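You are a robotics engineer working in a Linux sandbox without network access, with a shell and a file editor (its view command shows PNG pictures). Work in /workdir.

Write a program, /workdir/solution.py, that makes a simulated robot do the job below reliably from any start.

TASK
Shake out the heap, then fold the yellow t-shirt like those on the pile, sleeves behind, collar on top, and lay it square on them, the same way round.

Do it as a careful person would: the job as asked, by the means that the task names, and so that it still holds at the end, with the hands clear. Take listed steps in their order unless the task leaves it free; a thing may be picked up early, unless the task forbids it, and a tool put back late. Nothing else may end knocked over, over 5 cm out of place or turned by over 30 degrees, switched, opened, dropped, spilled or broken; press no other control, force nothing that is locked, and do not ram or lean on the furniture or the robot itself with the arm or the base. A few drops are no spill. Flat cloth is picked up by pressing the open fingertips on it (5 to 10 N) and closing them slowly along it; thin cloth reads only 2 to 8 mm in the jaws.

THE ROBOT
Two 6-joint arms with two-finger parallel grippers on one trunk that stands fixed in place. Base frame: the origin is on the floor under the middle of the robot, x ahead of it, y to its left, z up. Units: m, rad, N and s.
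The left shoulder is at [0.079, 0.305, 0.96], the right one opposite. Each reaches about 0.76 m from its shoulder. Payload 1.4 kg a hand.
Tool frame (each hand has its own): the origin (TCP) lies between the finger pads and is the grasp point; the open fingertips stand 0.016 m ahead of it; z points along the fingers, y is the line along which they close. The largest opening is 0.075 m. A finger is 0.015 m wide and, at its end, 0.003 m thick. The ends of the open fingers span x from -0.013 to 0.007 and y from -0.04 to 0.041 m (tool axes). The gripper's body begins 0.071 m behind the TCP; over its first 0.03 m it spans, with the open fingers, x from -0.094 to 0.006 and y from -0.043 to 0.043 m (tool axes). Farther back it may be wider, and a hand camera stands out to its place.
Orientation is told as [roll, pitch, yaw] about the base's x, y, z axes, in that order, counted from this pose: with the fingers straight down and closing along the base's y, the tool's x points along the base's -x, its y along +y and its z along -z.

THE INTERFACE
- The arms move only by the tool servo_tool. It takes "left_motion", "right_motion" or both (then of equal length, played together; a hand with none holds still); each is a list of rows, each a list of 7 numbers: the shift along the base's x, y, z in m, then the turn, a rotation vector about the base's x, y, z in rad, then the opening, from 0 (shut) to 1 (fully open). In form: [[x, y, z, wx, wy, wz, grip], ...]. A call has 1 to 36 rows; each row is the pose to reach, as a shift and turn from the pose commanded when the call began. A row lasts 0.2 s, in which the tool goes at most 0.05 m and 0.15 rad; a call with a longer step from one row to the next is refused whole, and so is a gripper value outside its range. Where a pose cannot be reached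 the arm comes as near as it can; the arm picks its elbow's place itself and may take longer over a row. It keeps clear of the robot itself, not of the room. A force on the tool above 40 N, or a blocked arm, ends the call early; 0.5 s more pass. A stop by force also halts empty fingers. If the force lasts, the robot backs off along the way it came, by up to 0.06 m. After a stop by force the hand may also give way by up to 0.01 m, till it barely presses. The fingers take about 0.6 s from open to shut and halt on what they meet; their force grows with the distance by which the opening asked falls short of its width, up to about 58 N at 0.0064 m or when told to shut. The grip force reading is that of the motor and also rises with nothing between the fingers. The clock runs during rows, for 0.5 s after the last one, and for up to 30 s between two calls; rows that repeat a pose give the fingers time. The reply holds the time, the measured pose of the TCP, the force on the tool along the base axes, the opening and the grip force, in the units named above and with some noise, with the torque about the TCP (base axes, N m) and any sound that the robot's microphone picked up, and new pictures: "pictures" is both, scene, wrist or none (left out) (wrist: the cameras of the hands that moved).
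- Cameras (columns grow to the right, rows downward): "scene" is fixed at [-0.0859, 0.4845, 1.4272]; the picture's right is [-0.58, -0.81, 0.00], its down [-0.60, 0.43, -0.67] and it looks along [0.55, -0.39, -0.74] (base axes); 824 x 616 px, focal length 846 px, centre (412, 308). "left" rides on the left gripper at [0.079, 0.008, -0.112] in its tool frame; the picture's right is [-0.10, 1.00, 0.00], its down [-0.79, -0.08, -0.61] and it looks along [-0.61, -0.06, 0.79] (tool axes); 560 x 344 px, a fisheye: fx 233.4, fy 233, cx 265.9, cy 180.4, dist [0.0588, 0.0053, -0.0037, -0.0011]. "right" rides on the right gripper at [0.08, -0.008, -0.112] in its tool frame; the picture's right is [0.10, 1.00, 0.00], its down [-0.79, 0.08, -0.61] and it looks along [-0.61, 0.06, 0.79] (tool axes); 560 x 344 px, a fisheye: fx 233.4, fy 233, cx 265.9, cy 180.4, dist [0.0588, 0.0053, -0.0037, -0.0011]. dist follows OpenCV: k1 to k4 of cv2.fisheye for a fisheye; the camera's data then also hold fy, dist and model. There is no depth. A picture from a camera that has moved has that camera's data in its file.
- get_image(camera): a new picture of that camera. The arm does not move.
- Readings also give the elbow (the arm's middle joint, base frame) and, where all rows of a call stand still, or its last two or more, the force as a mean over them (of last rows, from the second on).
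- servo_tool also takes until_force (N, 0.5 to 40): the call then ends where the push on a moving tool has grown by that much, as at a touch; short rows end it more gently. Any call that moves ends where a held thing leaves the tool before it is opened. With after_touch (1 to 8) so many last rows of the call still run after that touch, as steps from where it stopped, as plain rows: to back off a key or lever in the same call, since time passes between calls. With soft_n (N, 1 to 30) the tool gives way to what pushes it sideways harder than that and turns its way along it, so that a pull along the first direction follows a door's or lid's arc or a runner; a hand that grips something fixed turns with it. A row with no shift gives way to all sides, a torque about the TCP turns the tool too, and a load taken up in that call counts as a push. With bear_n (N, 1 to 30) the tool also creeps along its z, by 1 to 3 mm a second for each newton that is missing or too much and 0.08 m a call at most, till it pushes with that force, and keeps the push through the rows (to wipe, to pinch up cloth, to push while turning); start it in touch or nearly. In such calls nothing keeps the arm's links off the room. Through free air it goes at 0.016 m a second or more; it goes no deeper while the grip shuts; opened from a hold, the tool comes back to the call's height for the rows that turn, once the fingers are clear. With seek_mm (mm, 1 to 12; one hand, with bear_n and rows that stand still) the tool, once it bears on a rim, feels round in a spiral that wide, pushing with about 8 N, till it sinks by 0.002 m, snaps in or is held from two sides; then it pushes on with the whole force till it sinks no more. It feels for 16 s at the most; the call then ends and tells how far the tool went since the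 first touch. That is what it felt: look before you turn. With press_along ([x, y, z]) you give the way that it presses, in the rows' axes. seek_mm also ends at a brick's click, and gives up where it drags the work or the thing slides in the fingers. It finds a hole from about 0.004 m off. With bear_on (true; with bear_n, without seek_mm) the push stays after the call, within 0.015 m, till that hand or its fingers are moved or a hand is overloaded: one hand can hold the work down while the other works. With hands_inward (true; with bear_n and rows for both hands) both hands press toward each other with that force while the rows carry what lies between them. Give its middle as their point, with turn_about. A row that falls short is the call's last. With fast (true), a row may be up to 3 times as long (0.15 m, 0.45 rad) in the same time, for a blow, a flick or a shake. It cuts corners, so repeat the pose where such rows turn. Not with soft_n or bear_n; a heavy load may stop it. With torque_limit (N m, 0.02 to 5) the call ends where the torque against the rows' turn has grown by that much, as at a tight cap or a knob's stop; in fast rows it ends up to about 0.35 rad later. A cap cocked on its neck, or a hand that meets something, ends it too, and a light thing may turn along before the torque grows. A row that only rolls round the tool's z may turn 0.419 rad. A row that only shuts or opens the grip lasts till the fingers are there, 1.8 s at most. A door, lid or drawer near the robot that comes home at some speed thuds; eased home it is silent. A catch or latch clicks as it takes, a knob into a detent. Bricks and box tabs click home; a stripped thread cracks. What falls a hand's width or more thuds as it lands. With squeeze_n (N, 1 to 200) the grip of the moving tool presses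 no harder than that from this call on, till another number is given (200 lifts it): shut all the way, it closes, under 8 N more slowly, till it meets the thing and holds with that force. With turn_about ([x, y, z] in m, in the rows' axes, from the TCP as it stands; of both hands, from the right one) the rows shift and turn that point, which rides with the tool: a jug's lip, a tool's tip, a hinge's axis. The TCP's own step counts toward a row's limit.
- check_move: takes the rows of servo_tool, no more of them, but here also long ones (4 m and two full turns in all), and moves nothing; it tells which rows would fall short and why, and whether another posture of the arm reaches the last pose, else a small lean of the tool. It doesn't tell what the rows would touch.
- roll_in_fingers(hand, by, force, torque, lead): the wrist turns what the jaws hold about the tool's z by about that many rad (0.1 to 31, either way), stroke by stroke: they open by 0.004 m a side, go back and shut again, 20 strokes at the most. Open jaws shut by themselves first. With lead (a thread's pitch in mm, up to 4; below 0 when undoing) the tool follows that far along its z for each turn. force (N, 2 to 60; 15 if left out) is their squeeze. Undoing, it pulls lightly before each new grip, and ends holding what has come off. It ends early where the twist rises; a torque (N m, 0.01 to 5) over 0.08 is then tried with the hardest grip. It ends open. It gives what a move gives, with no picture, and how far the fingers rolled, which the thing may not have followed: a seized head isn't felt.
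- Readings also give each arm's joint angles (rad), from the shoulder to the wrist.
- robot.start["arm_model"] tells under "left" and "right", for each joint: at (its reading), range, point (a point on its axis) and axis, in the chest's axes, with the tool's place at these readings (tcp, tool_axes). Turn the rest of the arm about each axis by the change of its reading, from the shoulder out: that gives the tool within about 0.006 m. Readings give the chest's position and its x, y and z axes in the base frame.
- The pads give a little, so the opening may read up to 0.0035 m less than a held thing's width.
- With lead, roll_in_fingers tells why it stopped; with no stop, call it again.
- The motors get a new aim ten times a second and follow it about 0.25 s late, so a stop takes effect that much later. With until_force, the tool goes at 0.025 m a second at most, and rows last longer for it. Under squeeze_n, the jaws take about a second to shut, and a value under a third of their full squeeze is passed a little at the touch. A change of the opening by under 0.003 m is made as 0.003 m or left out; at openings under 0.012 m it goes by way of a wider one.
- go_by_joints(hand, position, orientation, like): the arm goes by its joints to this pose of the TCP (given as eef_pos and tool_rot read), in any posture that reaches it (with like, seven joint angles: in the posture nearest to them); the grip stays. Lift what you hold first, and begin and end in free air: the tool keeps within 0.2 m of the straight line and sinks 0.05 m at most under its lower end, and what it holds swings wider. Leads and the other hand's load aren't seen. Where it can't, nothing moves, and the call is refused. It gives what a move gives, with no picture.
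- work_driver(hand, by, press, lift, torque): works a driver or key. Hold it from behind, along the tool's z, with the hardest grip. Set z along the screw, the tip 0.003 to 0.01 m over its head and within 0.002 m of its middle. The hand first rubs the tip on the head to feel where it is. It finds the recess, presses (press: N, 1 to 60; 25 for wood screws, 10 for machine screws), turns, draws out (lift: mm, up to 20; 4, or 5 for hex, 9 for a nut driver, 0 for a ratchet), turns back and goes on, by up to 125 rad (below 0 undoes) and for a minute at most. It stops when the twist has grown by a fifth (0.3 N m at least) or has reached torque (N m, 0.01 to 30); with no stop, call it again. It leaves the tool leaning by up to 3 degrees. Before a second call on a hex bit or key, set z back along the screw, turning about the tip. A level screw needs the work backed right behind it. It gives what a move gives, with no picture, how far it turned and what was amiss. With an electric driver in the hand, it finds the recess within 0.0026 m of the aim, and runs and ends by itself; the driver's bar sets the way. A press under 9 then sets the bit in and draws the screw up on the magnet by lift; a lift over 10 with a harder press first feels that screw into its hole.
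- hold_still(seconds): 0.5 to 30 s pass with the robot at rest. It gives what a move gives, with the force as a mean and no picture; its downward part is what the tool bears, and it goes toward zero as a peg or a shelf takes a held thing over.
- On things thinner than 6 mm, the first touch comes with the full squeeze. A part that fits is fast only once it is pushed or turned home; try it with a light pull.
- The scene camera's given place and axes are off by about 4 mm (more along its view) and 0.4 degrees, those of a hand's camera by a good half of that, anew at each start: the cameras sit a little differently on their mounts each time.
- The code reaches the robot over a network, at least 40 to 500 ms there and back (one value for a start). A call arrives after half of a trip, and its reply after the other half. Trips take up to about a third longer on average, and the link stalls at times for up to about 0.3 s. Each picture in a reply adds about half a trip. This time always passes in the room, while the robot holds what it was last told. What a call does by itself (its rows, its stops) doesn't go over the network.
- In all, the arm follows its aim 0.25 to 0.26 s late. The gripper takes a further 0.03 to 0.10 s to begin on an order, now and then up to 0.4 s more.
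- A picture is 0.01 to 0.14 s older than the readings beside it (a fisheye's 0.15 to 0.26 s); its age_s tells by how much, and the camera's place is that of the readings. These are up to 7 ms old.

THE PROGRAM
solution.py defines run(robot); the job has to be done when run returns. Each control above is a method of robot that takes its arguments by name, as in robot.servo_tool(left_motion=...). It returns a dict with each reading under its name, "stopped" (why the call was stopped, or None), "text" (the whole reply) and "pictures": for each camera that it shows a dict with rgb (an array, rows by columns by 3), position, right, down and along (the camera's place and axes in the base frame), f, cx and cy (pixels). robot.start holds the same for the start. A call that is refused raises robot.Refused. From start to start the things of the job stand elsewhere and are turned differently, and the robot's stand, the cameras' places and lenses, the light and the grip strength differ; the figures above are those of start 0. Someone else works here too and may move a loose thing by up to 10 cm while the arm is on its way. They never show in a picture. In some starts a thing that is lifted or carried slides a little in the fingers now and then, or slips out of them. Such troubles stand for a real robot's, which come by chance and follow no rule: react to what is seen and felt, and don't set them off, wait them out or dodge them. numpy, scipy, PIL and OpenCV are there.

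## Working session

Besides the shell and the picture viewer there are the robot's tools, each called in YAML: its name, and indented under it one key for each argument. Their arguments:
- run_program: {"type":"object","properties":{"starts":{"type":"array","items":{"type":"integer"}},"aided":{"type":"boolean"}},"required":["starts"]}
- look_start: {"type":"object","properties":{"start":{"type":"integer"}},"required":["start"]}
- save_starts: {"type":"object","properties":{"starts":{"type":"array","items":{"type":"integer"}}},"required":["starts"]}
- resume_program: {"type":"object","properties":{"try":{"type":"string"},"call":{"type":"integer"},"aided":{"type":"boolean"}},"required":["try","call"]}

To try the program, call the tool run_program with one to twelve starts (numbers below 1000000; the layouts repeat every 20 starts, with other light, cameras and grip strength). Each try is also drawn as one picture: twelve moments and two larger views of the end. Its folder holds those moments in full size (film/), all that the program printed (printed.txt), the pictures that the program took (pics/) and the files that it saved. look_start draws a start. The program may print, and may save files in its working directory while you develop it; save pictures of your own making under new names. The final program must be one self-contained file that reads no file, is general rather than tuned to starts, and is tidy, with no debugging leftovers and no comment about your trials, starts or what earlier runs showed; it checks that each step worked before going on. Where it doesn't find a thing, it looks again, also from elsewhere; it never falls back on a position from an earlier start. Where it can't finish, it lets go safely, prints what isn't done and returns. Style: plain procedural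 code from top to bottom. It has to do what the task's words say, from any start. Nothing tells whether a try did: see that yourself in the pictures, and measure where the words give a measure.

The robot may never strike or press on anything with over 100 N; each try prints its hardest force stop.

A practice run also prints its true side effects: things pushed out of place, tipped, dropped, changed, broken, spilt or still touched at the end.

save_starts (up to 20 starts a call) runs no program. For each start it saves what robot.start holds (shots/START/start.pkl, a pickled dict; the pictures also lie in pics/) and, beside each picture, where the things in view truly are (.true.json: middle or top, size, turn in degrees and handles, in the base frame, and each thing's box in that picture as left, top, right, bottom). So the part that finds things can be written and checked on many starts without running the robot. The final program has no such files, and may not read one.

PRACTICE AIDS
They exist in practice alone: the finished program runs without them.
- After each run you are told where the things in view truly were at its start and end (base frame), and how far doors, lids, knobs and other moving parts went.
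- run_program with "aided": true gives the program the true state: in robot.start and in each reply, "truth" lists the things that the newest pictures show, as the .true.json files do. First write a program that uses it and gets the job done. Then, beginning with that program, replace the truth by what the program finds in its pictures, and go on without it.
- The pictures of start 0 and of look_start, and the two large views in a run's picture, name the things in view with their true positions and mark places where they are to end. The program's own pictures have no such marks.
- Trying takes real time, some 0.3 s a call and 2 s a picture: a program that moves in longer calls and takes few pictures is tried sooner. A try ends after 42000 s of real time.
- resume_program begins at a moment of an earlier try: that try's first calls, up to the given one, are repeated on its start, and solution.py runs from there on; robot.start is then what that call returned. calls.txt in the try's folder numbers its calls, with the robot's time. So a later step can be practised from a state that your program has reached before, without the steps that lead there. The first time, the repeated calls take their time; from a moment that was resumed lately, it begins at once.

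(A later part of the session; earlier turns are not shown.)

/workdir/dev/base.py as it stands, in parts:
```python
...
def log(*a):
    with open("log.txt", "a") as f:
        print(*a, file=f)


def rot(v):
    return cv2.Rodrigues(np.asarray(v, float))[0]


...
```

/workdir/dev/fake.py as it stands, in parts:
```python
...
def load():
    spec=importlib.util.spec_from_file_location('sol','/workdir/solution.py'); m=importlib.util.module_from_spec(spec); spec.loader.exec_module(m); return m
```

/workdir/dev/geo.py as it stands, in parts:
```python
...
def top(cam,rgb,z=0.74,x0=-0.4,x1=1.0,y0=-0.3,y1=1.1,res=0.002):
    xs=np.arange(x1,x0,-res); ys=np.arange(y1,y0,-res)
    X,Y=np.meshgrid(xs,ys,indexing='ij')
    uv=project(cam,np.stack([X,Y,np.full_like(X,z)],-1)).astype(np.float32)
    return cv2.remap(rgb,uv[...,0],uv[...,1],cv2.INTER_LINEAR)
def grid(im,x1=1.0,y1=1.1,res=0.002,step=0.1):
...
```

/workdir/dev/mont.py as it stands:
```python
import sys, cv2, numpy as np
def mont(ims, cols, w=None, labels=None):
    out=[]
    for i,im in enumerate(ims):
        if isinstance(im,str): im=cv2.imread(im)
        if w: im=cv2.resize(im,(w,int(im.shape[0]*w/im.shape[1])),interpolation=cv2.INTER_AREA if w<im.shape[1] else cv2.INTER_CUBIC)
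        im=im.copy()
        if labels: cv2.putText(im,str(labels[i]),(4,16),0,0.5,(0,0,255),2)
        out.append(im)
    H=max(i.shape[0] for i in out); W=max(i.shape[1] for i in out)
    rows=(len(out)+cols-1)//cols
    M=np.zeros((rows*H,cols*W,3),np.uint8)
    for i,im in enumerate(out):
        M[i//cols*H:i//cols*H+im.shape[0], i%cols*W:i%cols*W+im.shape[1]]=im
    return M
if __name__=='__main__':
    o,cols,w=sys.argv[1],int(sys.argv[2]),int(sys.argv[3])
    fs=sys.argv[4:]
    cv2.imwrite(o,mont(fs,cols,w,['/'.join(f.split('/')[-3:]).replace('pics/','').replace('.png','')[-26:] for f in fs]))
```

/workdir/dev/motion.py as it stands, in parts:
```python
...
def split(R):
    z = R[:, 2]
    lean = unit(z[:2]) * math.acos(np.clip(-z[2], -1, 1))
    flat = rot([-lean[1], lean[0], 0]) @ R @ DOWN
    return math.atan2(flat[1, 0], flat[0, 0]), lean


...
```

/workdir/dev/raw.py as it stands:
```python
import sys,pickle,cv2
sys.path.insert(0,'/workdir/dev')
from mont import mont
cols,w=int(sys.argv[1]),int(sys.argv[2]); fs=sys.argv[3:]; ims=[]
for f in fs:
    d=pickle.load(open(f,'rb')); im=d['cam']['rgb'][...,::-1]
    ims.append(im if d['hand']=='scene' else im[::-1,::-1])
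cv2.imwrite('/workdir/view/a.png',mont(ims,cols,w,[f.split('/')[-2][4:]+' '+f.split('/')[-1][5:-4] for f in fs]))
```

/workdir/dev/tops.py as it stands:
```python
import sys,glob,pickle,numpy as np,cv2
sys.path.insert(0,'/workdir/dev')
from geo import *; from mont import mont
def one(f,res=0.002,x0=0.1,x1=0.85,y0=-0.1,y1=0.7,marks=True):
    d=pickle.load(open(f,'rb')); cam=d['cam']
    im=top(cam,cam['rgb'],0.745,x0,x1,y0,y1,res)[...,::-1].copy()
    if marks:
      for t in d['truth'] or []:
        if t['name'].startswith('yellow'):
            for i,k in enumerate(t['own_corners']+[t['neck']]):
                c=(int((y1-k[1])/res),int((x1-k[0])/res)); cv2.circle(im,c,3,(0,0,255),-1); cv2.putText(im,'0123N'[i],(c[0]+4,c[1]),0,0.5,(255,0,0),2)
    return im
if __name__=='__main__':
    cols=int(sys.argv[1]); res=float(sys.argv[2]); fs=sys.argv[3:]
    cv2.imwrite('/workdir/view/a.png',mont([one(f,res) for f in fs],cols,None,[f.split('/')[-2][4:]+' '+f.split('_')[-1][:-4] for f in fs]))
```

```bash
cd /workdir; R=runs/009_start10; python3 dev/tops.py 3 0.0018 $R/shot_198* $R/shot_215* $R/shot_236* $R/shot_253* $R/shot_270* $R/shot_286*; cat shots/0/pics/000_left.true.json; grep -n SNAP $R/log.txt | head -40; sed -n 120,200p $R/calls.txt
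```

```text
{"time_s": 0.0, "things": [{"name": "yellow t-shirt", "centre": [0.317, 0.342, 0.767], "corners": [[0.233, 0.291, 0.749], [0.311, 0.226, 0.746], [0.413, 0.401, 0.744], [0.273, 0.463, 0.742]], "top_z": 0.813, "own_corners": [[0.336, 0.289, 0.742], [0.386, 0.355, 0.742], [0.398, 0.397, 0.741], [0.277, 0.26, 0.741]], "lies_open": 0.2, "neck": [0.285, 0.442, 0.749], "box": [166, 27, 340, 151]}, {"name": "folded white t-shirt", "centre": [0.078, 0.584, 0.771], "size": [0.189, 0.229, 0.021], "yaw": -43.0, "tilt": 0, "foot_top_z": [0.761, 0.782], "box": [321, -100, 526, 47]}, {"name": "folded blue t-shirt", "centre": [0.082, 0.595, 0.75], "size": [0.189, 0.229, 0.021], "yaw": -46.0, "tilt": 0, "foot_top_z": [0.738, 0.762], "box": [328, -94, 515, 42]}]}1:SNAP begin left [[0.274, 0.152, 0.742], [0.352, 0.459, 0.742], [0.677, 0.45, 0.754], [0.558, 0.085, 0.741]] [0.632, 0.238, 0.749] 0.85 0.789
5:SNAP hover right [[0.274, 0.152, 0.742], [0.352, 0.459, 0.742], [0.677, 0.45, 0.754], [0.558, 0.085, 0.741]] [0.632, 0.238, 0.749] 0.85 0.789
6:SNAP hover left [[0.274, 0.152, 0.742], [0.352, 0.459, 0.742], [0.677, 0.45, 0.754], [0.558, 0.085, 0.741]] [0.632, 0.238, 0.749] 0.85 0.789
9:SNAP shut right [[0.3, 0.148, 0.742], [0.372, 0.453, 0.748], [0.677, 0.45, 0.754], [0.558, 0.084, 0.741]] [0.632, 0.238, 0.749] 0.83 0.789
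10:SNAP shut left [[0.3, 0.148, 0.742], [0.372, 0.453, 0.748], [0.677, 0.45, 0.754], [0.558, 0.084, 0.741]] [0.632, 0.238, 0.749] 0.83 0.789
15:SNAP hang left [[0.646, 0.034, 1.15], [0.725, 0.309, 1.197], [0.745, 0.34, 0.847], [0.635, 0.066, 0.824]] [0.714, 0.201, 0.771] 0.17 1.199
16:SNAP hang right [[0.646, 0.034, 1.149], [0.726, 0.309, 1.186], [0.721, 0.351, 0.835], [0.627, 0.056, 0.824]] [0.701, 0.189, 0.764] 0.16 1.188
17:SNAP hang scene [[0.646, 0.034, 1.149], [0.727, 0.309, 1.175], [0.709, 0.347, 0.824], [0.622, 0.043, 0.824]] [0.692, 0.175, 0.758] 0.16 1.177
24:SNAP laid left [[0.216, 0.175, 0.742], [0.32, 0.479, 0.752], [0.618, 0.407, 0.741], [0.523, 0.088, 0.741]] [0.662, 0.19, 0.742] 0.94 0.768
27:SNAP hover left [[0.216, 0.175, 0.742], [0.32, 0.479, 0.752], [0.618, 0.407, 0.741], [0.523, 0.088, 0.741]] [0.662, 0.19, 0.742] 0.94 0.768
29:SNAP shut left [[0.215, 0.18, 0.742], [0.327, 0.481, 0.752], [0.62, 0.393, 0.742], [0.523, 0.088, 0.741]] [0.662, 0.192, 0.742] 0.94 0.763
31:SNAP over left [[0.215, 0.18, 0.742], [0.316, 0.46, 0.753], [0.562, 0.257, 0.748], [0.523, 0.088, 0.741]] [0.662, 0.191, 0.742] 0.82 0.765
32:SNAP over scene [[0.215, 0.18, 0.742], [0.316, 0.46, 0.753], [0.562, 0.257, 0.747], [0.523, 0.088, 0.741]] [0.662, 0.191, 0.742] 0.82 0.766
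36:SNAP sleeve2 left [[0.215, 0.18, 0.742], [0.317, 0.462, 0.752], [0.562, 0.251, 0.755], [0.523, 0.088, 0.741]] [0.662, 0.19, 0.742] 0.83 0.765
39:SNAP hover left [[0.215, 0.18, 0.742], [0.317, 0.462, 0.752], [0.562, 0.251, 0.755], [0.523, 0.088, 0.741]] [0.662, 0.19, 0.742] 0.83 0.765
41:SNAP shut left [[0.21, 0.19, 0.742], [0.311, 0.452, 0.757], [0.562, 0.253, 0.755], [0.52, 0.089, 0.741]] [0.661, 0.19, 0.742] 0.83 0.765
43:SNAP over left [[0.21, 0.188, 0.742], [0.273, 0.329, 0.763], [0.562, 0.252, 0.756], [0.52, 0.089, 0.741]] [0.661, 0.19, 0.742] 0.72 0.774
44:SNAP over scene [[0.21, 0.188, 0.742], [0.273, 0.329, 0.763], [0.562, 0.252, 0.756], [0.52, 0.089, 0.741]] [0.661, 0.19, 0.742] 0.72 0.774
48:SNAP corner1 left [[0.21, 0.187, 0.742], [0.282, 0.318, 0.757], [0.562, 0.252, 0.755], [0.52, 0.089, 0.741]] [0.661, 0.19, 0.742] 0.74 0.769
51:SNAP hover left [[0.21, 0.187, 0.742], [0.282, 0.318, 0.757], [0.562, 0.252, 0.755], [0.52, 0.089, 0.741]] [0.661, 0.19, 0.742] 0.74 0.769
53:SNAP shut left [[0.21, 0.181, 0.742], [0.284, 0.315, 0.757], [0.563, 0.248, 0.755], [0.527, 0.094, 0.741]] [0.659, 0.186, 0.742] 0.71 0.769
55:SNAP over left [[0.224, 0.171, 0.742], [0.285, 0.311, 0.757], [0.564, 0.249, 0.755], [0.547, 0.144, 0.749]] [0.666, 0.19, 0.742] 0.63 0.788
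56:SNAP over scene [[0.224, 0.171, 0.742], [0.285, 0.311, 0.757], [0.564, 0.249, 0.755], [0.547, 0.144, 0.749]] [0.666, 0.19, 0.742] 0.63 0.788
60:SNAP sleeve3 left [[0.226, 0.171, 0.742], [0.285, 0.311, 0.757], [0.564, 0.249, 0.755], [0.547, 0.146, 0.744]] [0.665, 0.19, 0.742] 0.64 0.781
63:SNAP hover left [[0.226, 0.171, 0.742], [0.285, 0.311, 0.757], [0.564, 0.249, 0.755], [0.547, 0.146, 0.744]] [0.665, 0.19, 0.742] 0.64 0.781
65:SNAP shut left [[0.228, 0.17, 0.742], [0.285, 0.311, 0.757], [0.564, 0.249, 0.755], [0.545, 0.145, 0.745]] [0.665, 0.19, 0.742] 0.65 0.781
67:SNAP over left [[0.277, 0.31, 0.746], [0.286, 0.319, 0.744], [0.564, 0.249, 0.755], [0.533, 0.136, 0.742]] [0.664, 0.189, 0.742] 0.55 0.773
68:SNAP over scene [[0.277, 0.309, 0.746], [0.286, 0.319, 0.744], [0.564, 0.249, 0.755], [0.533, 0.136, 0.742]] [0.664, 0.189, 0.742] 0.55 0.773
72:SNAP corner0 left [[0.287, 0.329, 0.761], [0.29, 0.335, 0.749], [0.564, 0.249, 0.755], [0.533, 0.136, 0.742]] [0.664, 0.189, 0.742] 0.56 0.774
75:SNAP hover left [[0.287, 0.329, 0.761], [0.29, 0.335, 0.749], [0.564, 0.249, 0.755], [0.533, 0.136, 0.742]] [0.664, 0.189, 0.742] 0.56 0.774
77:SNAP shut left [[0.296, 0.32, 0.753], [0.298, 0.327, 0.748], [0.564, 0.249, 0.755], [0.532, 0.135, 0.742]] [0.663, 0.188, 0.742] 0.55 0.773
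79:SNAP over left [[0.63, 0.205, 0.798], [0.633, 0.211, 0.792], [0.567, 0.245, 0.753], [0.532, 0.135, 0.742]] [0.664, 0.188, 0.742] 0.33 0.822
80:SNAP over scene [[0.625, 0.206, 0.791], [0.627, 0.212, 0.785], [0.567, 0.245, 0.753], [0.532, 0.135, 0.742]] [0.664, 0.188, 0.742] 0.33 0.815
84:SNAP half left [[0.665, 0.184, 0.749], [0.66, 0.211, 0.749], [0.566, 0.245, 0.754], [0.532, 0.135, 0.742]] [0.664, 0.188, 0.742] 0.33 0.791
87:SNAP hover left [[0.665, 0.184, 0.749], [0.66, 0.211, 0.749], [0.566, 0.245, 0.754], [0.532, 0.135, 0.742]] [0.664, 0.188, 0.742] 0.33 0.791
89:SNAP shut left [[0.659, 0.184, 0.748], [0.656, 0.213, 0.749], [0.561, 0.248, 0.753], [0.529, 0.134, 0.742]] [0.659, 0.189, 0.742] 0.32 0.791
91:SNAP hang scene [[0.618, 0.152, 0.842], [0.638, 0.257, 0.812], [0.56, 0.275, 0.778], [0.496, 0.161, 0.849]] [0.662, 0.176, 0.848] 0.15 1.04
92:SNAP hang right [[0.61, 0.16, 0.839], [0.639, 0.278, 0.814], [0.569, 0.289, 0.777], [0.506, 0.194, 0.836]] [0.642, 0.184, 0.84] 0.15 1.04
94:SNAP hang2 scene [[0.074, 0.727, 0.848], [0.174, 0.644, 0.806], [0.187, 0.712, 0.773], [0.133, 0.799, 0.846]] [0.08, 0.7, 0.846] 0.14 1.052
95:SNAP hang2 left [[0.077, 0.734, 0.848], [0.17, 0.643, 0.806], [0.195, 0.702, 0.774], [0.156, 0.794, 0.848]] [0.082, 0.703, 0.845] 0.14 1.051
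120 208.3 s servo_tool
121 208.4 s get_image
122 208.7 s get_image
123 210.9 s servo_tool
124 215.3 s servo_tool
125 215.5 s get_image
126 220.1 s servo_tool
127 220.2 s get_image
128 227.6 s servo_tool
129 227.8 s get_image
130 229.7 s servo_tool
131 229.9 s get_image
132 230.1 s get_image
133 232.3 s servo_tool
134 236.8 s servo_tool
135 237.0 s get_image
136 241.3 s servo_tool
137 241.5 s get_image
138 244.8 s servo_tool
139 245.0 s get_image
140 246.6 s servo_tool
141 246.7 s get_image
142 247.0 s get_image
143 249.1 s servo_tool
144 253.3 s servo_tool
145 253.5 s get_image
146 258.0 s servo_tool
147 258.2 s get_image
148 261.1 s servo_tool
149 261.3 s get_image
150 263.3 s servo_tool
151 263.4 s get_image
152 263.7 s get_image
153 265.8 s servo_tool
154 270.1 s servo_tool
155 270.3 s get_image
156 273.6 s servo_tool
157 273.8 s get_image
158 276.8 s servo_tool
159 276.9 s get_image
160 280.9 s servo_tool
161 281.1 s get_image
162 281.3 s get_image
163 283.5 s servo_tool
164 286.4 s servo_tool
165 286.5 s get_image
166 293.1 s servo_tool
167 293.2 s get_image
168 297.1 s servo_tool
169 297.2 s get_image
170 299.4 s servo_tool
171 299.6 s get_image
172 299.8 s get_image
173 307.1 s servo_tool
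174 307.2 s get_image
175 307.5 s get_image
176 310.4 s servo_tool
177 310.6 s get_image
178 312.8 s servo_tool
179 317.0 s servo_tool
180 317.2 s get_image
181 317.4 s get_image
```

View /workdir/view/a.png

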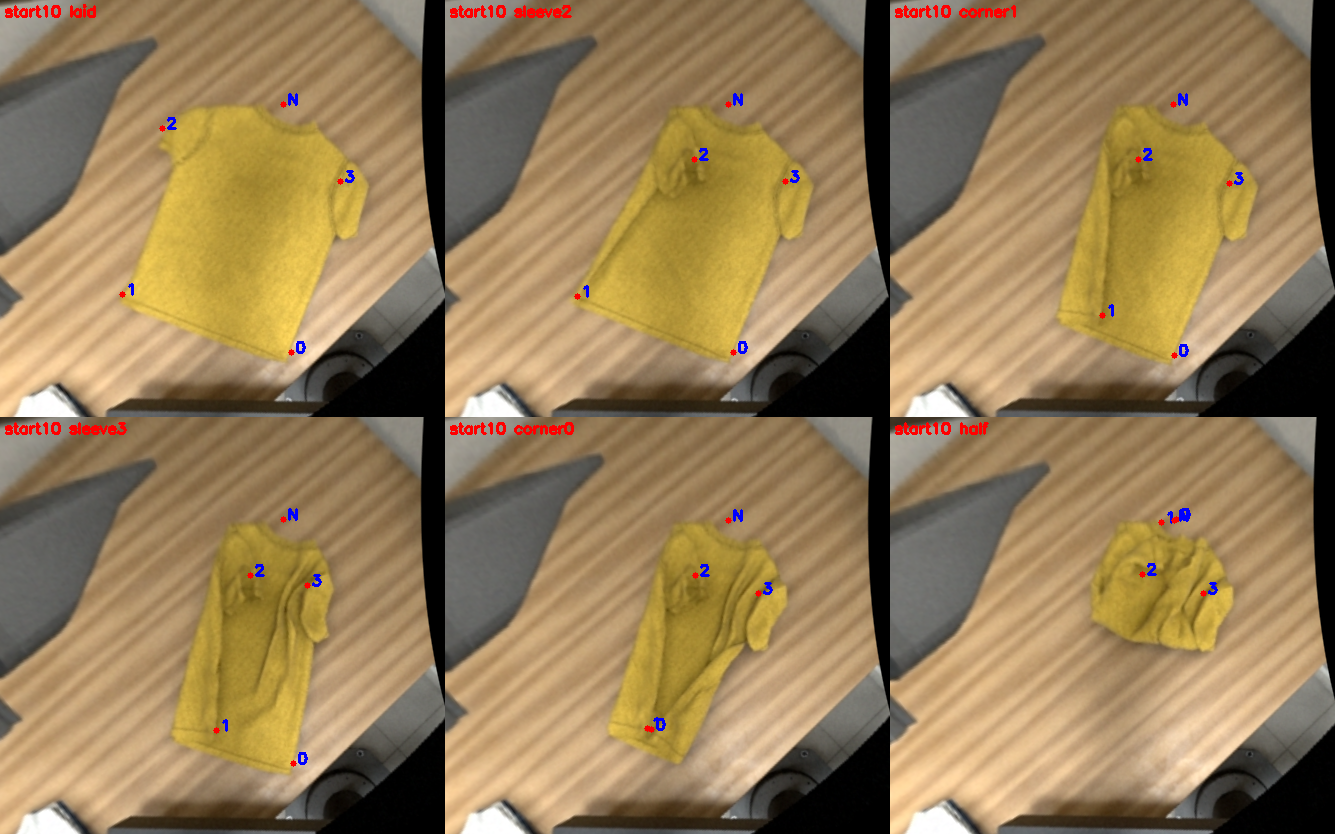

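View /workdir/runs/009_start10/film.png

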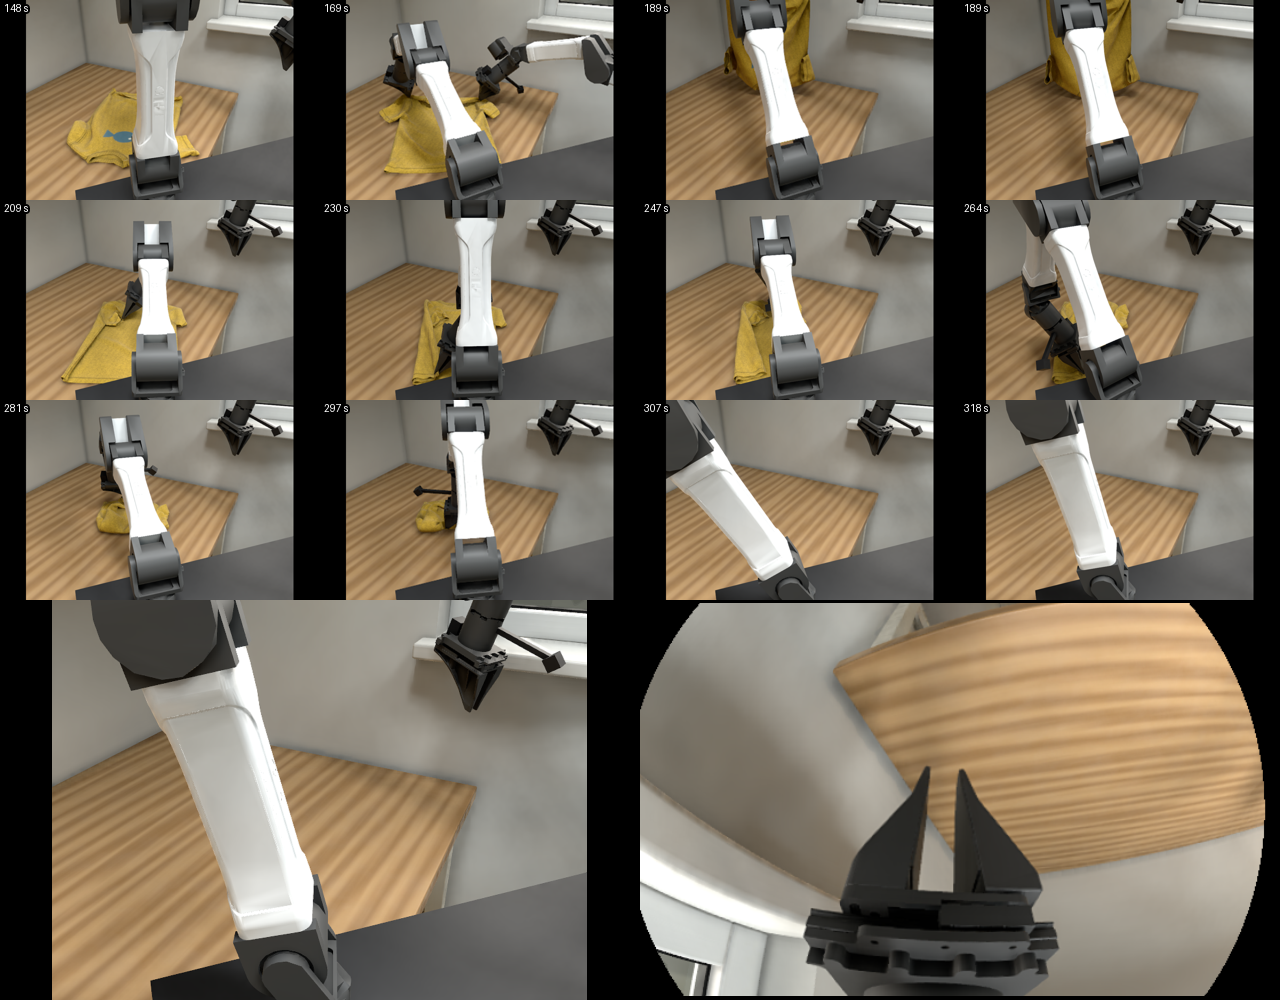

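```bash
cd /workdir; cat > /tmp/a.py <<'E'
import sys,pickle,numpy as np,cv2
sys.path.insert(0,'dev')
from geo import *; from mont import mont
ims=[]
for s in range(20):
    d=pickle.load(open(f'shots/{s}/start.pkl','rb')); c=d['pictures']['scene']
    print(s,np.round(c['position'],3),np.round(c['along'],2),round(c['f']),c['rgb'].shape, round(d['pictures']['left']['f']))
    ims.append(grid(top(c,c['rgb'],0.74,-0.1,0.9,-0.2,0.9,0.004)[...,::-1],0.9,0.9,0.004,0.2))
cv2.imwrite('view/a.png',mont(ims,5,None,[str(i) for i in range(20)]))
E
python3 /tmp/a.py; cp view/a.png view/b.png; python3 dev/raw.py 2 640 runs/009_start10/shot_317_4* runs/009_start10/shot_310* runs/009_start10/shot_198*
```

```text
0 [-0.086  0.484  1.427] [ 0.55 -0.39 -0.74] 846 (616, 824, 3) 233
1 [-0.022  0.664  1.358] [ 0.43 -0.62 -0.66] 846 (616, 824, 3) 233
2 [-0.21   0.442  1.342] [ 0.7  -0.34 -0.62] 846 (616, 824, 3) 233
3 [0.166 0.701 1.408] [ 0.13 -0.66 -0.74] 846 (616, 824, 3) 233
4 [0.064 0.677 1.396] [ 0.28 -0.64 -0.72] 846 (616, 824, 3) 233
5 [-0.082  0.444  1.47 ] [ 0.53 -0.3  -0.79] 846 (616, 824, 3) 233
6 [0.161 0.624 1.45 ] [ 0.13 -0.6  -0.79] 846 (616, 824, 3) 233
7 [0.906 0.209 1.267] [-0.89  0.01 -0.46] 846 (616, 824, 3) 233
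8 [0.067 0.59  1.47 ] [ 0.29 -0.52 -0.81] 846 (616, 824, 3) 233
9 [-0.452  0.694  1.46 ] [ 0.72 -0.46 -0.51] 846 (616, 824, 3) 233
10 [-0.256  0.408  1.273] [ 0.83 -0.3  -0.48] 846 (616, 824, 3) 233
11 [0.842 0.142 1.338] [-0.82  0.1  -0.56] 846 (616, 824, 3) 233
12 [0.845 0.36  1.28 ] [-0.85 -0.13 -0.5 ] 846 (616, 824, 3) 233
13 [-0.02   0.545  1.426] [ 0.46 -0.46 -0.76] 846 (616, 824, 3) 233
14 [0.714 0.198 1.453] [-0.69  0.1  -0.72] 846 (616, 824, 3) 233
15 [0.803 0.308 1.378] [-0.79 -0.03 -0.62] 846 (616, 824, 3) 233
16 [0.043 0.616 1.422] [ 0.34 -0.57 -0.75] 846 (616, 824, 3) 233
17 [0.142 0.61  1.465] [ 0.14 -0.56 -0.82] 846 (616, 824, 3) 233
18 [0.873 0.24  1.273] [-0.87 -0.04 -0.49] 846 (616, 824, 3) 233
19 [0.829 0.226 1.334] [-0.83  0.01 -0.56] 846 (616, 824, 3) 233
```

View /workdir/view/b.png

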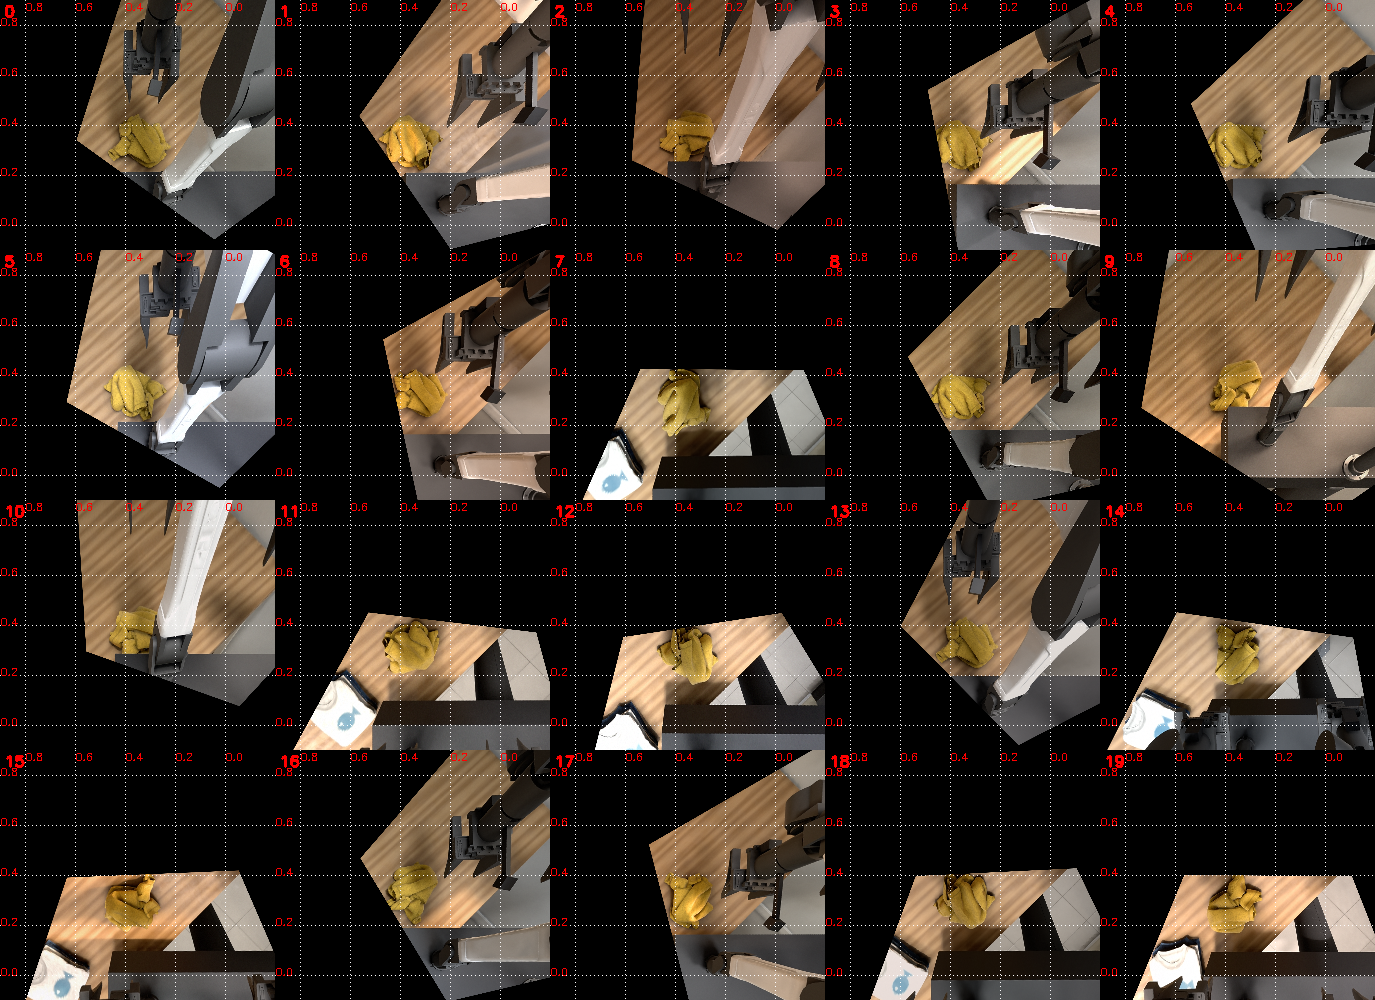

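View /workdir/view/a.png

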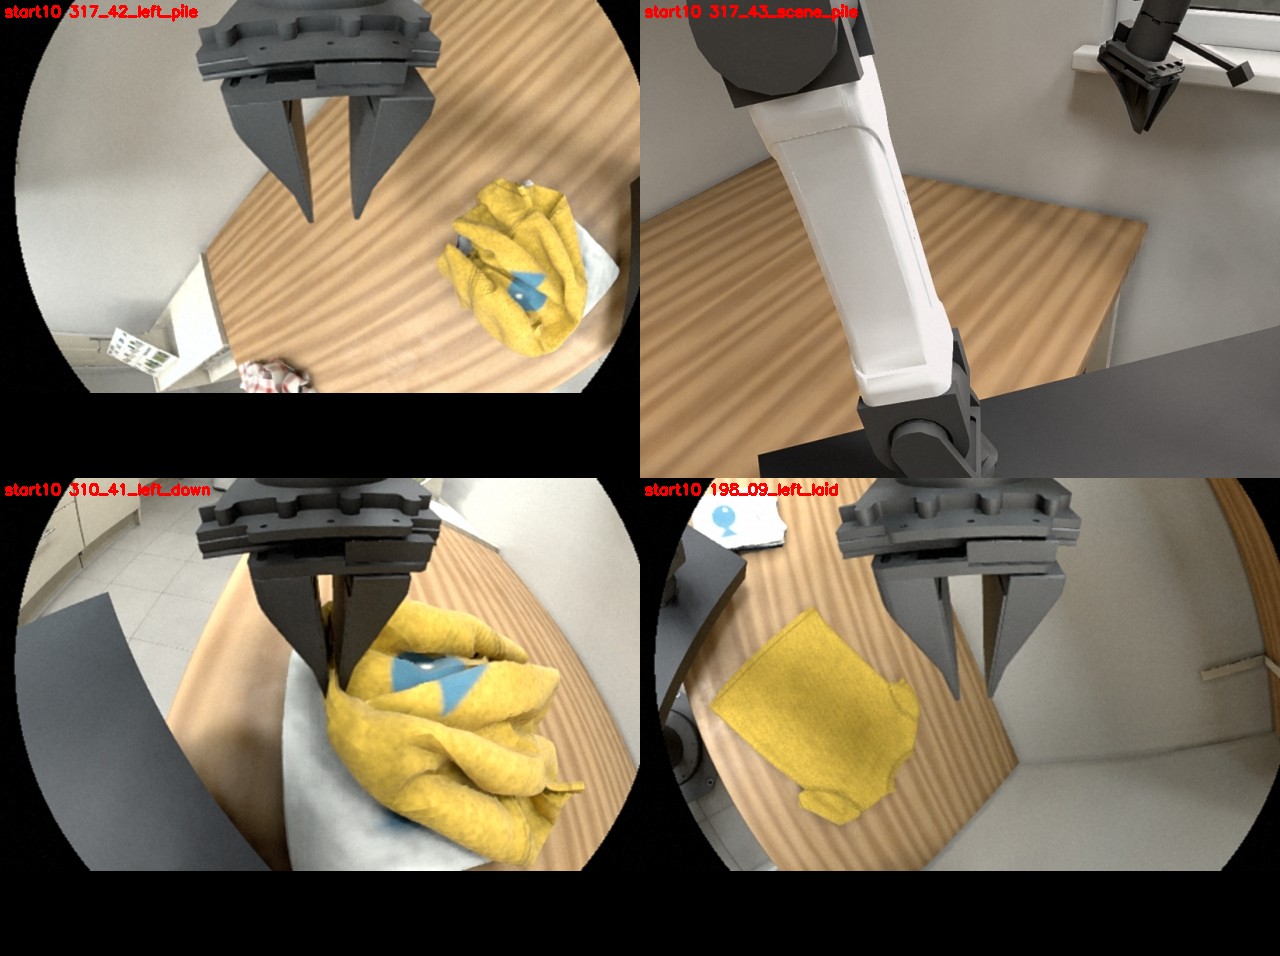

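```bash
cd /workdir; ls runs/007_start0 | head -40; cat > /tmp/a.py <<'E'
import sys,pickle,glob,numpy as np,cv2
sys.path.insert(0,'dev')
from geo import *; from mont import mont
ims=[]
for s in range(20):
    d=pickle.load(open(f'shots/{s}/start.pkl','rb'))
    for h in ('left','right'):
        c=d['pictures'][h]
        rgb=cv2.GaussianBlur(c['rgb'],(0,0),1).astype(float)+4
        a=np.log(rgb[...,0]/rgb[...,1]); b=np.log(rgb[...,1]/rgb[...,2])
        ok=rgb.max(-1)>30
        H=np.histogram2d(b[ok],a[ok],bins=(110,110),range=((-0.3,2.2),(-0.3,0.8)))[0]
        if h=='left': L=H
    im=np.zeros((110,110,3),np.uint8); im[...,1]=np.clip(np.log1p(L)*40,0,255); im[...,2]=np.clip(np.log1p(H)*40,0,255)
    im=cv2.resize(im[::-1],(275,275),interpolation=0)
    for v in (0,0.5,1,1.5): im[int(275-(v+0.3)/2.5*275),::4]=160
    for v in (0,0.25,0.5): im[::4,int((v+0.3)/1.1*275)]=160
    ims.append(im)
cv2.imwrite('view/a.png',mont(ims,5,None,[str(i) for i in range(20)]))
E
python3 /tmp/a.py
```

```text
calls.txt
film
film.png
log.txt
pics
printed.txt
shot_004_01_left_cal.pkl
shot_010_02_left_cal.pkl
shot_013_03_left_cal.pkl
shot_017_04_left_cal.pkl
shot_024_05_left_heap.pkl
shot_029_06_left_hover.pkl
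shot_033_07_left_shut.pkl
shot_046_08_right_strip.pkl
shot_049_09_right_hover.pkl
shot_052_10_right_shut.pkl
shot_058_11_left_hang.pkl
shot_058_12_right_hang.pkl
shot_069_13_left_first.pkl
solution.py
```

View /workdir/view/a.png

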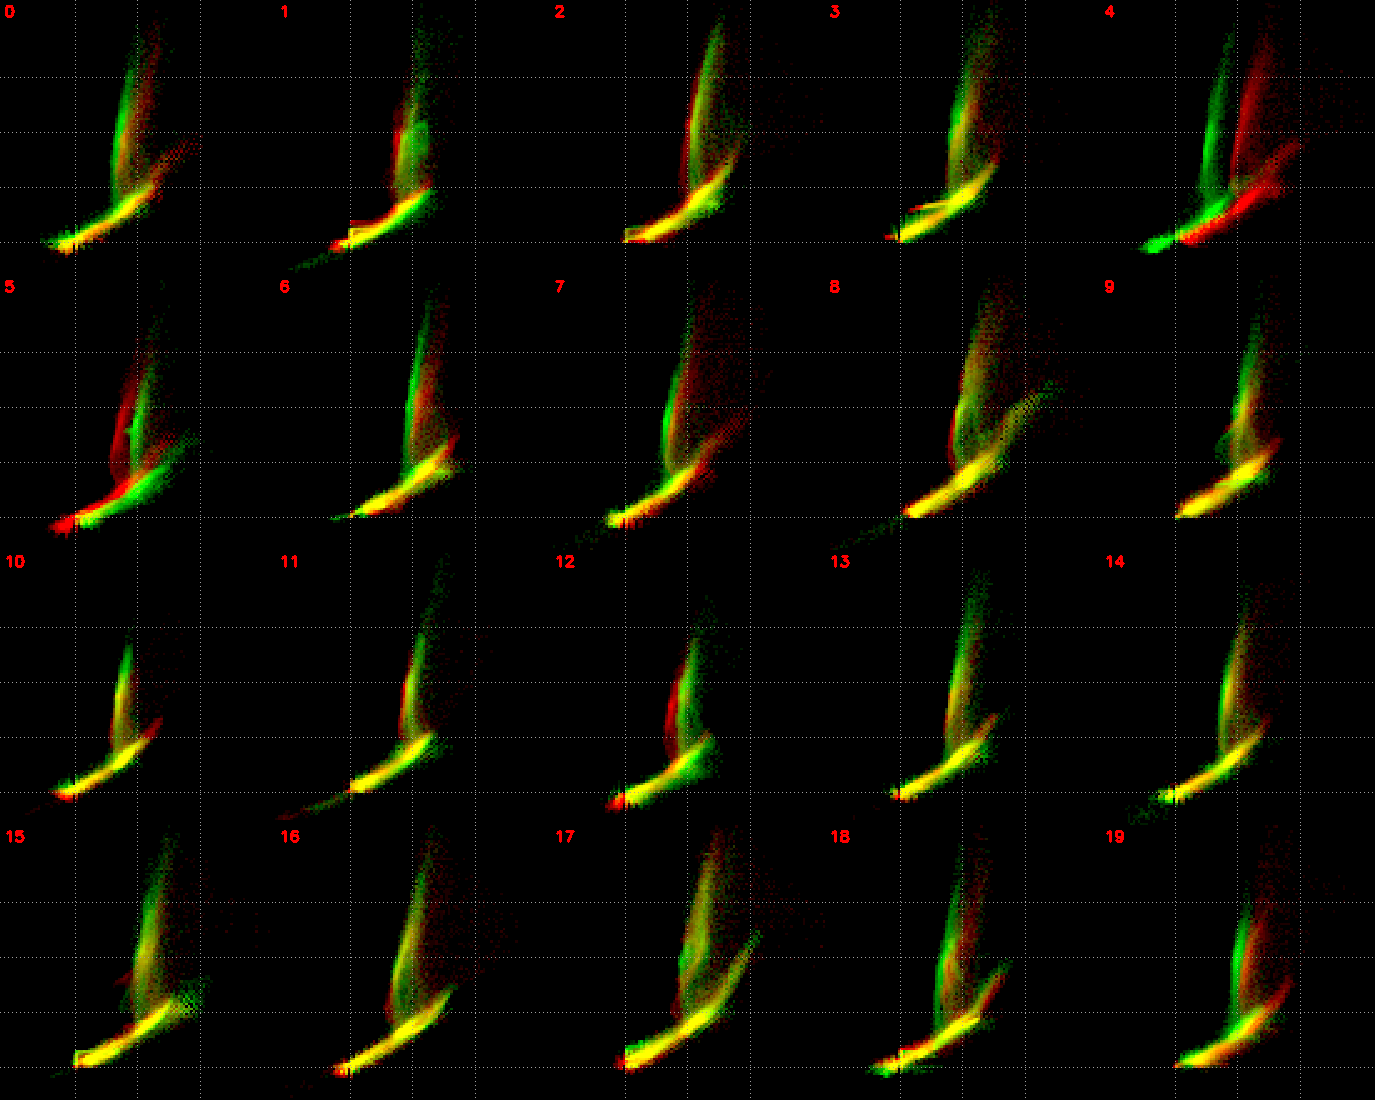

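```bash
cd /workdir; cat > dev/vision.py <<'E'


CELL = 0.002
CORNER = np.array([-0.25, -0.25])
GRID = np.stack(np.meshgrid(np.arange(-0.25, 0.95, CELL), np.arange(-0.25, 1.0, CELL)), -1)


def cells(xy):
    return (np.asarray(xy) - CORNER) / CELL


def places(px):
    return np.asarray(px, float) * CELL + CORNER


def disc(radius):
    k = 2 * round(radius / CELL) + 1
    return cv2.getStructuringElement(cv2.MORPH_ELLIPSE, (k, k))


def project(cam, points):
    x, y, z = np.moveaxis((points - cam["position"]) @ np.column_stack([cam["right"], cam["down"], cam["along"]]), -1, 0)
    r = np.hypot(x, y) + 1e-9
    a = np.arctan2(r, z)
    k = cam["dist"]
    bent = np.where(a < 1.08, a * (1 + a * a * (k[0] + a * a * (k[1] + a * a * (k[2] + a * a * k[3])))), 50) / r
    return np.stack([cam["cx"] + cam["f"] * bent * x, cam["cy"] + cam["fy"] * bent * y], -1)


def turned(cam, pivot, turn):
    """The camera's data after a small turn of the hand about its TCP."""
    R = rot(turn)
    return dict(cam, position=pivot + R @ (cam["position"] - pivot), **{k: R @ cam[k] for k in ("right", "down", "along")})


def from_above(cam, z):
    """The picture as it would look from straight above, if all lay at the height z."""
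    uv = project(cam, np.dstack([GRID, np.full(GRID.shape[:2], z)])).astype(np.float32)
    return cv2.remap(cam["rgb"], uv[..., 0], uv[..., 1], cv2.INTER_LINEAR)


def colours(top):
    """Masks of the yellow cloth, the bare wood and the blue print."""
    rgb = cv2.GaussianBlur(top.astype(np.float32), (0, 0), 0.8) + 4
    red, green = np.log(rgb[..., 0] / rgb[..., 1]), np.log(rgb[..., 1] / rgb[..., 2])
    score = green - 2 * red
    lit = rgb.max(-1) > 28
    warm = lit & (red > 0.14) & (green > 0.18) & (score < 0.15)
    cast = np.clip(np.median(score[warm]), -0.35, 0.05) if warm.sum() > 500 else -0.15
    sure = lit & (score > cast + 0.45) & (green > 0.6)
    level = cast + np.clip(0.36 * (np.median(score[sure]) - cast), 0.22, 0.45) if sure.sum() > 100 else cast + 0.35
    yellow = lit & (score > level) & (green > 0.42) & (red > -0.1)
    wood = lit & ~yellow & (red > 0.14) & (green > 0.18)
    blue = lit & (red < -0.2) & (green < 0.25) & (rgb[..., 1] > 50)
    return yellow, wood, blue


def largest(mask):
    """The outline of the mask's largest patch, and the patch with its holes filled."""
    mask = cv2.morphologyEx(mask.astype(np.uint8), cv2.MORPH_OPEN, disc(0.003))
    found = cv2.findContours(mask, cv2.RETR_EXTERNAL, cv2.CHAIN_APPROX_NONE)[0]
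    patch = np.zeros_like(mask)
    if not found:
        return np.zeros((0, 2)), patch
    best = max(found, key=cv2.contourArea)
    return places(best[:, 0]), cv2.drawContours(patch, [best], -1, 1, -1)
E
cat > dev/lib.py <<'E'
import sys,glob,pickle,numpy as np,cv2
sys.path.insert(0,'/workdir/dev')
from mont import mont
def load(*names):
    g={}
    exec(''.join(open('/workdir/dev/%s.py'%n).read() for n in names),g)
    class M: pass
    m=M(); m.__dict__=g
    g['log']=lambda *a: None
    return m
def shot(f):
    d=pickle.load(open(f,'rb')); c=d['cam']
    for k in ('position','right','down','along'): c[k]=np.array(c[k])
    return d
def crop(im,x0=0.1,x1=0.85,y0=-0.1,y1=0.7,scale=1.0):
    i=lambda v:int(round((v+0.25)/0.002))
    im=np.ascontiguousarray(im[i(y0):i(y1),i(x0):i(x1)].swapaxes(0,1)[::-1,::-1])
    return cv2.resize(im,None,fx=scale,fy=scale,interpolation=cv2.INTER_AREA) if scale!=1 else im
def px(xy): return tuple(int(round((v+0.25)/0.002)) for v in xy[:2])
def yellow_truth(d):
    for t in d.get('truth') or []:
        if t['name'].startswith('yellow'): return t
E
cat > /tmp/a.py <<'E'
import sys; sys.path.insert(0,'/workdir/dev')
from lib import *
import time
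m=load('base','motion','vision')
fs=sorted(glob.glob('runs/007_*/shot*first.pkl'))+sorted(glob.glob('runs/007_*/shot*left_hover.pkl'))[:12]
ims=[]
for f in fs:
    d=shot(f); t0=time.time(); top=m.from_above(d['cam'],0.745); y,w,b=m.colours(top); o,p=m.largest(y|b); dt=time.time()-t0
    im=top[...,::-1].copy(); im[~(y|w|b)]//=3; im[b]=(255,0,0)
    if len(o): cv2.polylines(im,[np.int32(m.cells(o).round())],True,(0,0,255),1)
    ims.append(crop(im,scale=0.6))
print(dt)
cv2.imwrite('view/a.png',mont(ims,6,None,[f.split('/')[1][4:] for f in fs]))
E
python3 /tmp/a.py
```

```text
0.04413008689880371
```

View /workdir/view/a.png

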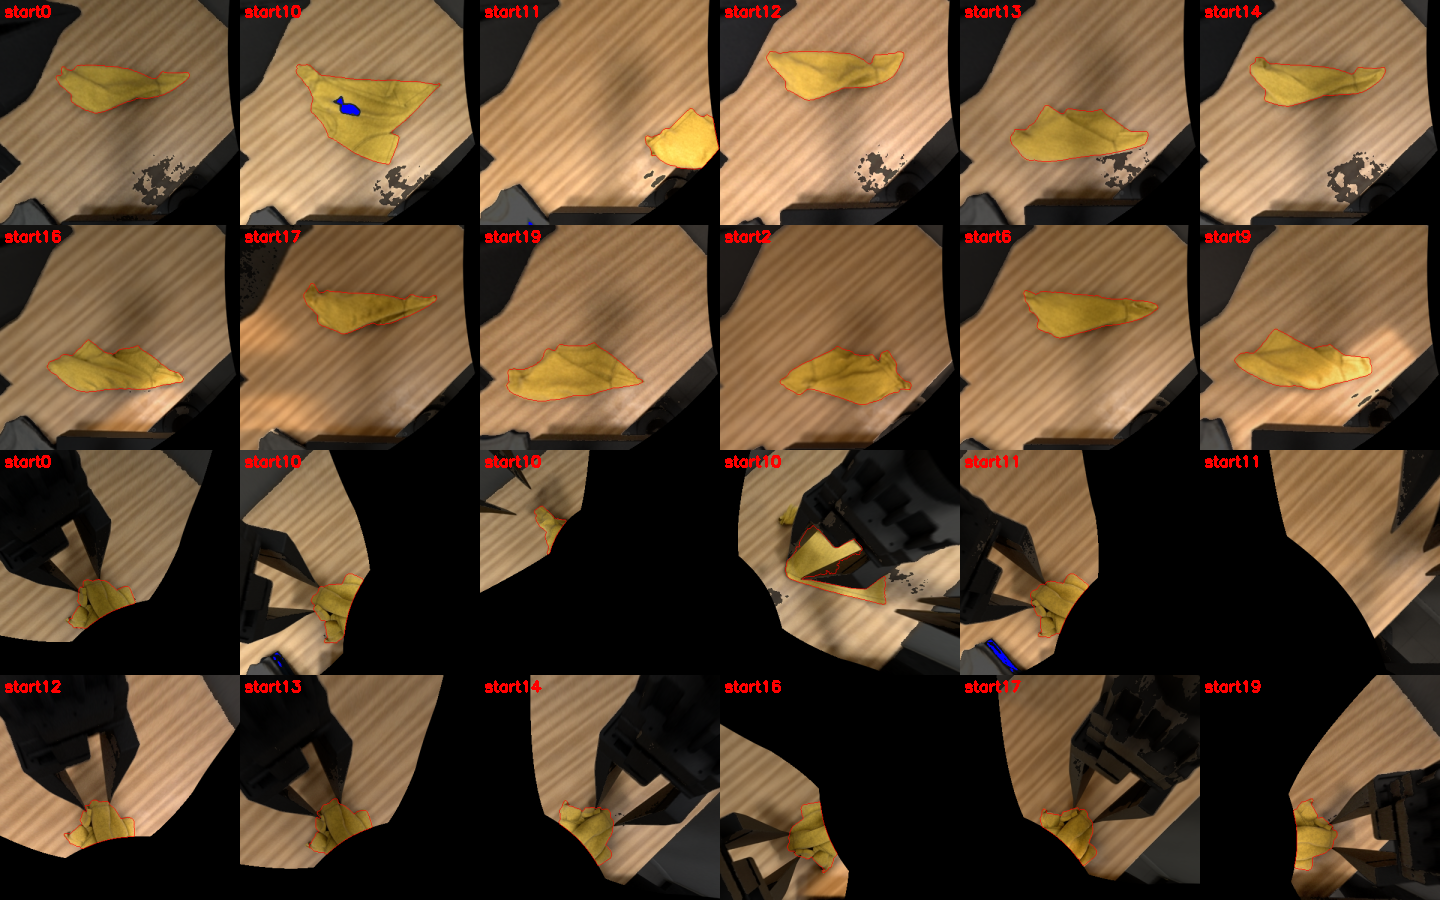

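```bash
cd /workdir; cat > /tmp/a.py <<'E'
import sys; sys.path.insert(0,'/workdir/dev')
from lib import *
m=load('base','motion','vision')
fs=['runs/009_start10/shot_178_02_right_hover.pkl','runs/009_start10/shot_202_10_left_hover.pkl','runs/009_start10/shot_198_09_left_laid.pkl','runs/009_start10/shot_293_35_left_hover.pkl']
def parts(o):
    out=[]
    for s in (1,-1):
        out.append([[x,s*(o/2+y),z] for x,y,z in [(0.008,-0.001,0.018),(0.008,0.005,0.018),(-0.014,-0.001,0.018),(-0.014,0.005,0.018),(0.008,-0.001,-0.065),(0.008,0.032,-0.045),(0.008,0.032,-0.065),(-0.07,-0.001,-0.05),(-0.07,0.032,-0.05)]])
    out.append([[x,y,z] for x in (0.008,-0.02,-0.09) for y in (-0.046,0.046) for z in (-0.06,-0.09)])
    return out
ims=[]
for f in fs:
    d=shot(f); im=d['cam']['rgb'][...,::-1].copy(); im=np.uint8(255*(im/255)**0.6); im=cv2.resize(im,None,fx=1.25,fy=1.25); p,R=d['pose']; print(d['opening'])
    for P in parts(d['opening']):
        cam=d['cam']; 
        pts=p+np.array(P)@R.T
        x,y,z=((pts-cam['position'])@np.column_stack([cam['right'],cam['down'],cam['along']])).T
        r=np.hypot(x,y); a=np.arctan2(r,z); b=a*(1+0.0588*a*a)/r
        uv=np.stack([cam['cx']+cam['f']*b*x,cam['cy']+cam['f']*b*y],-1)*1.25
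        cv2.polylines(im,[cv2.convexHull(np.int32(uv))],True,(0,0,255),1)
    ims.append(im)
cv2.imwrite('view/a.png',mont(ims,2,None,['']*4))
E
python3 /tmp/a.py
```

```text
0.041
0.0399
0.0148
0.0699
```

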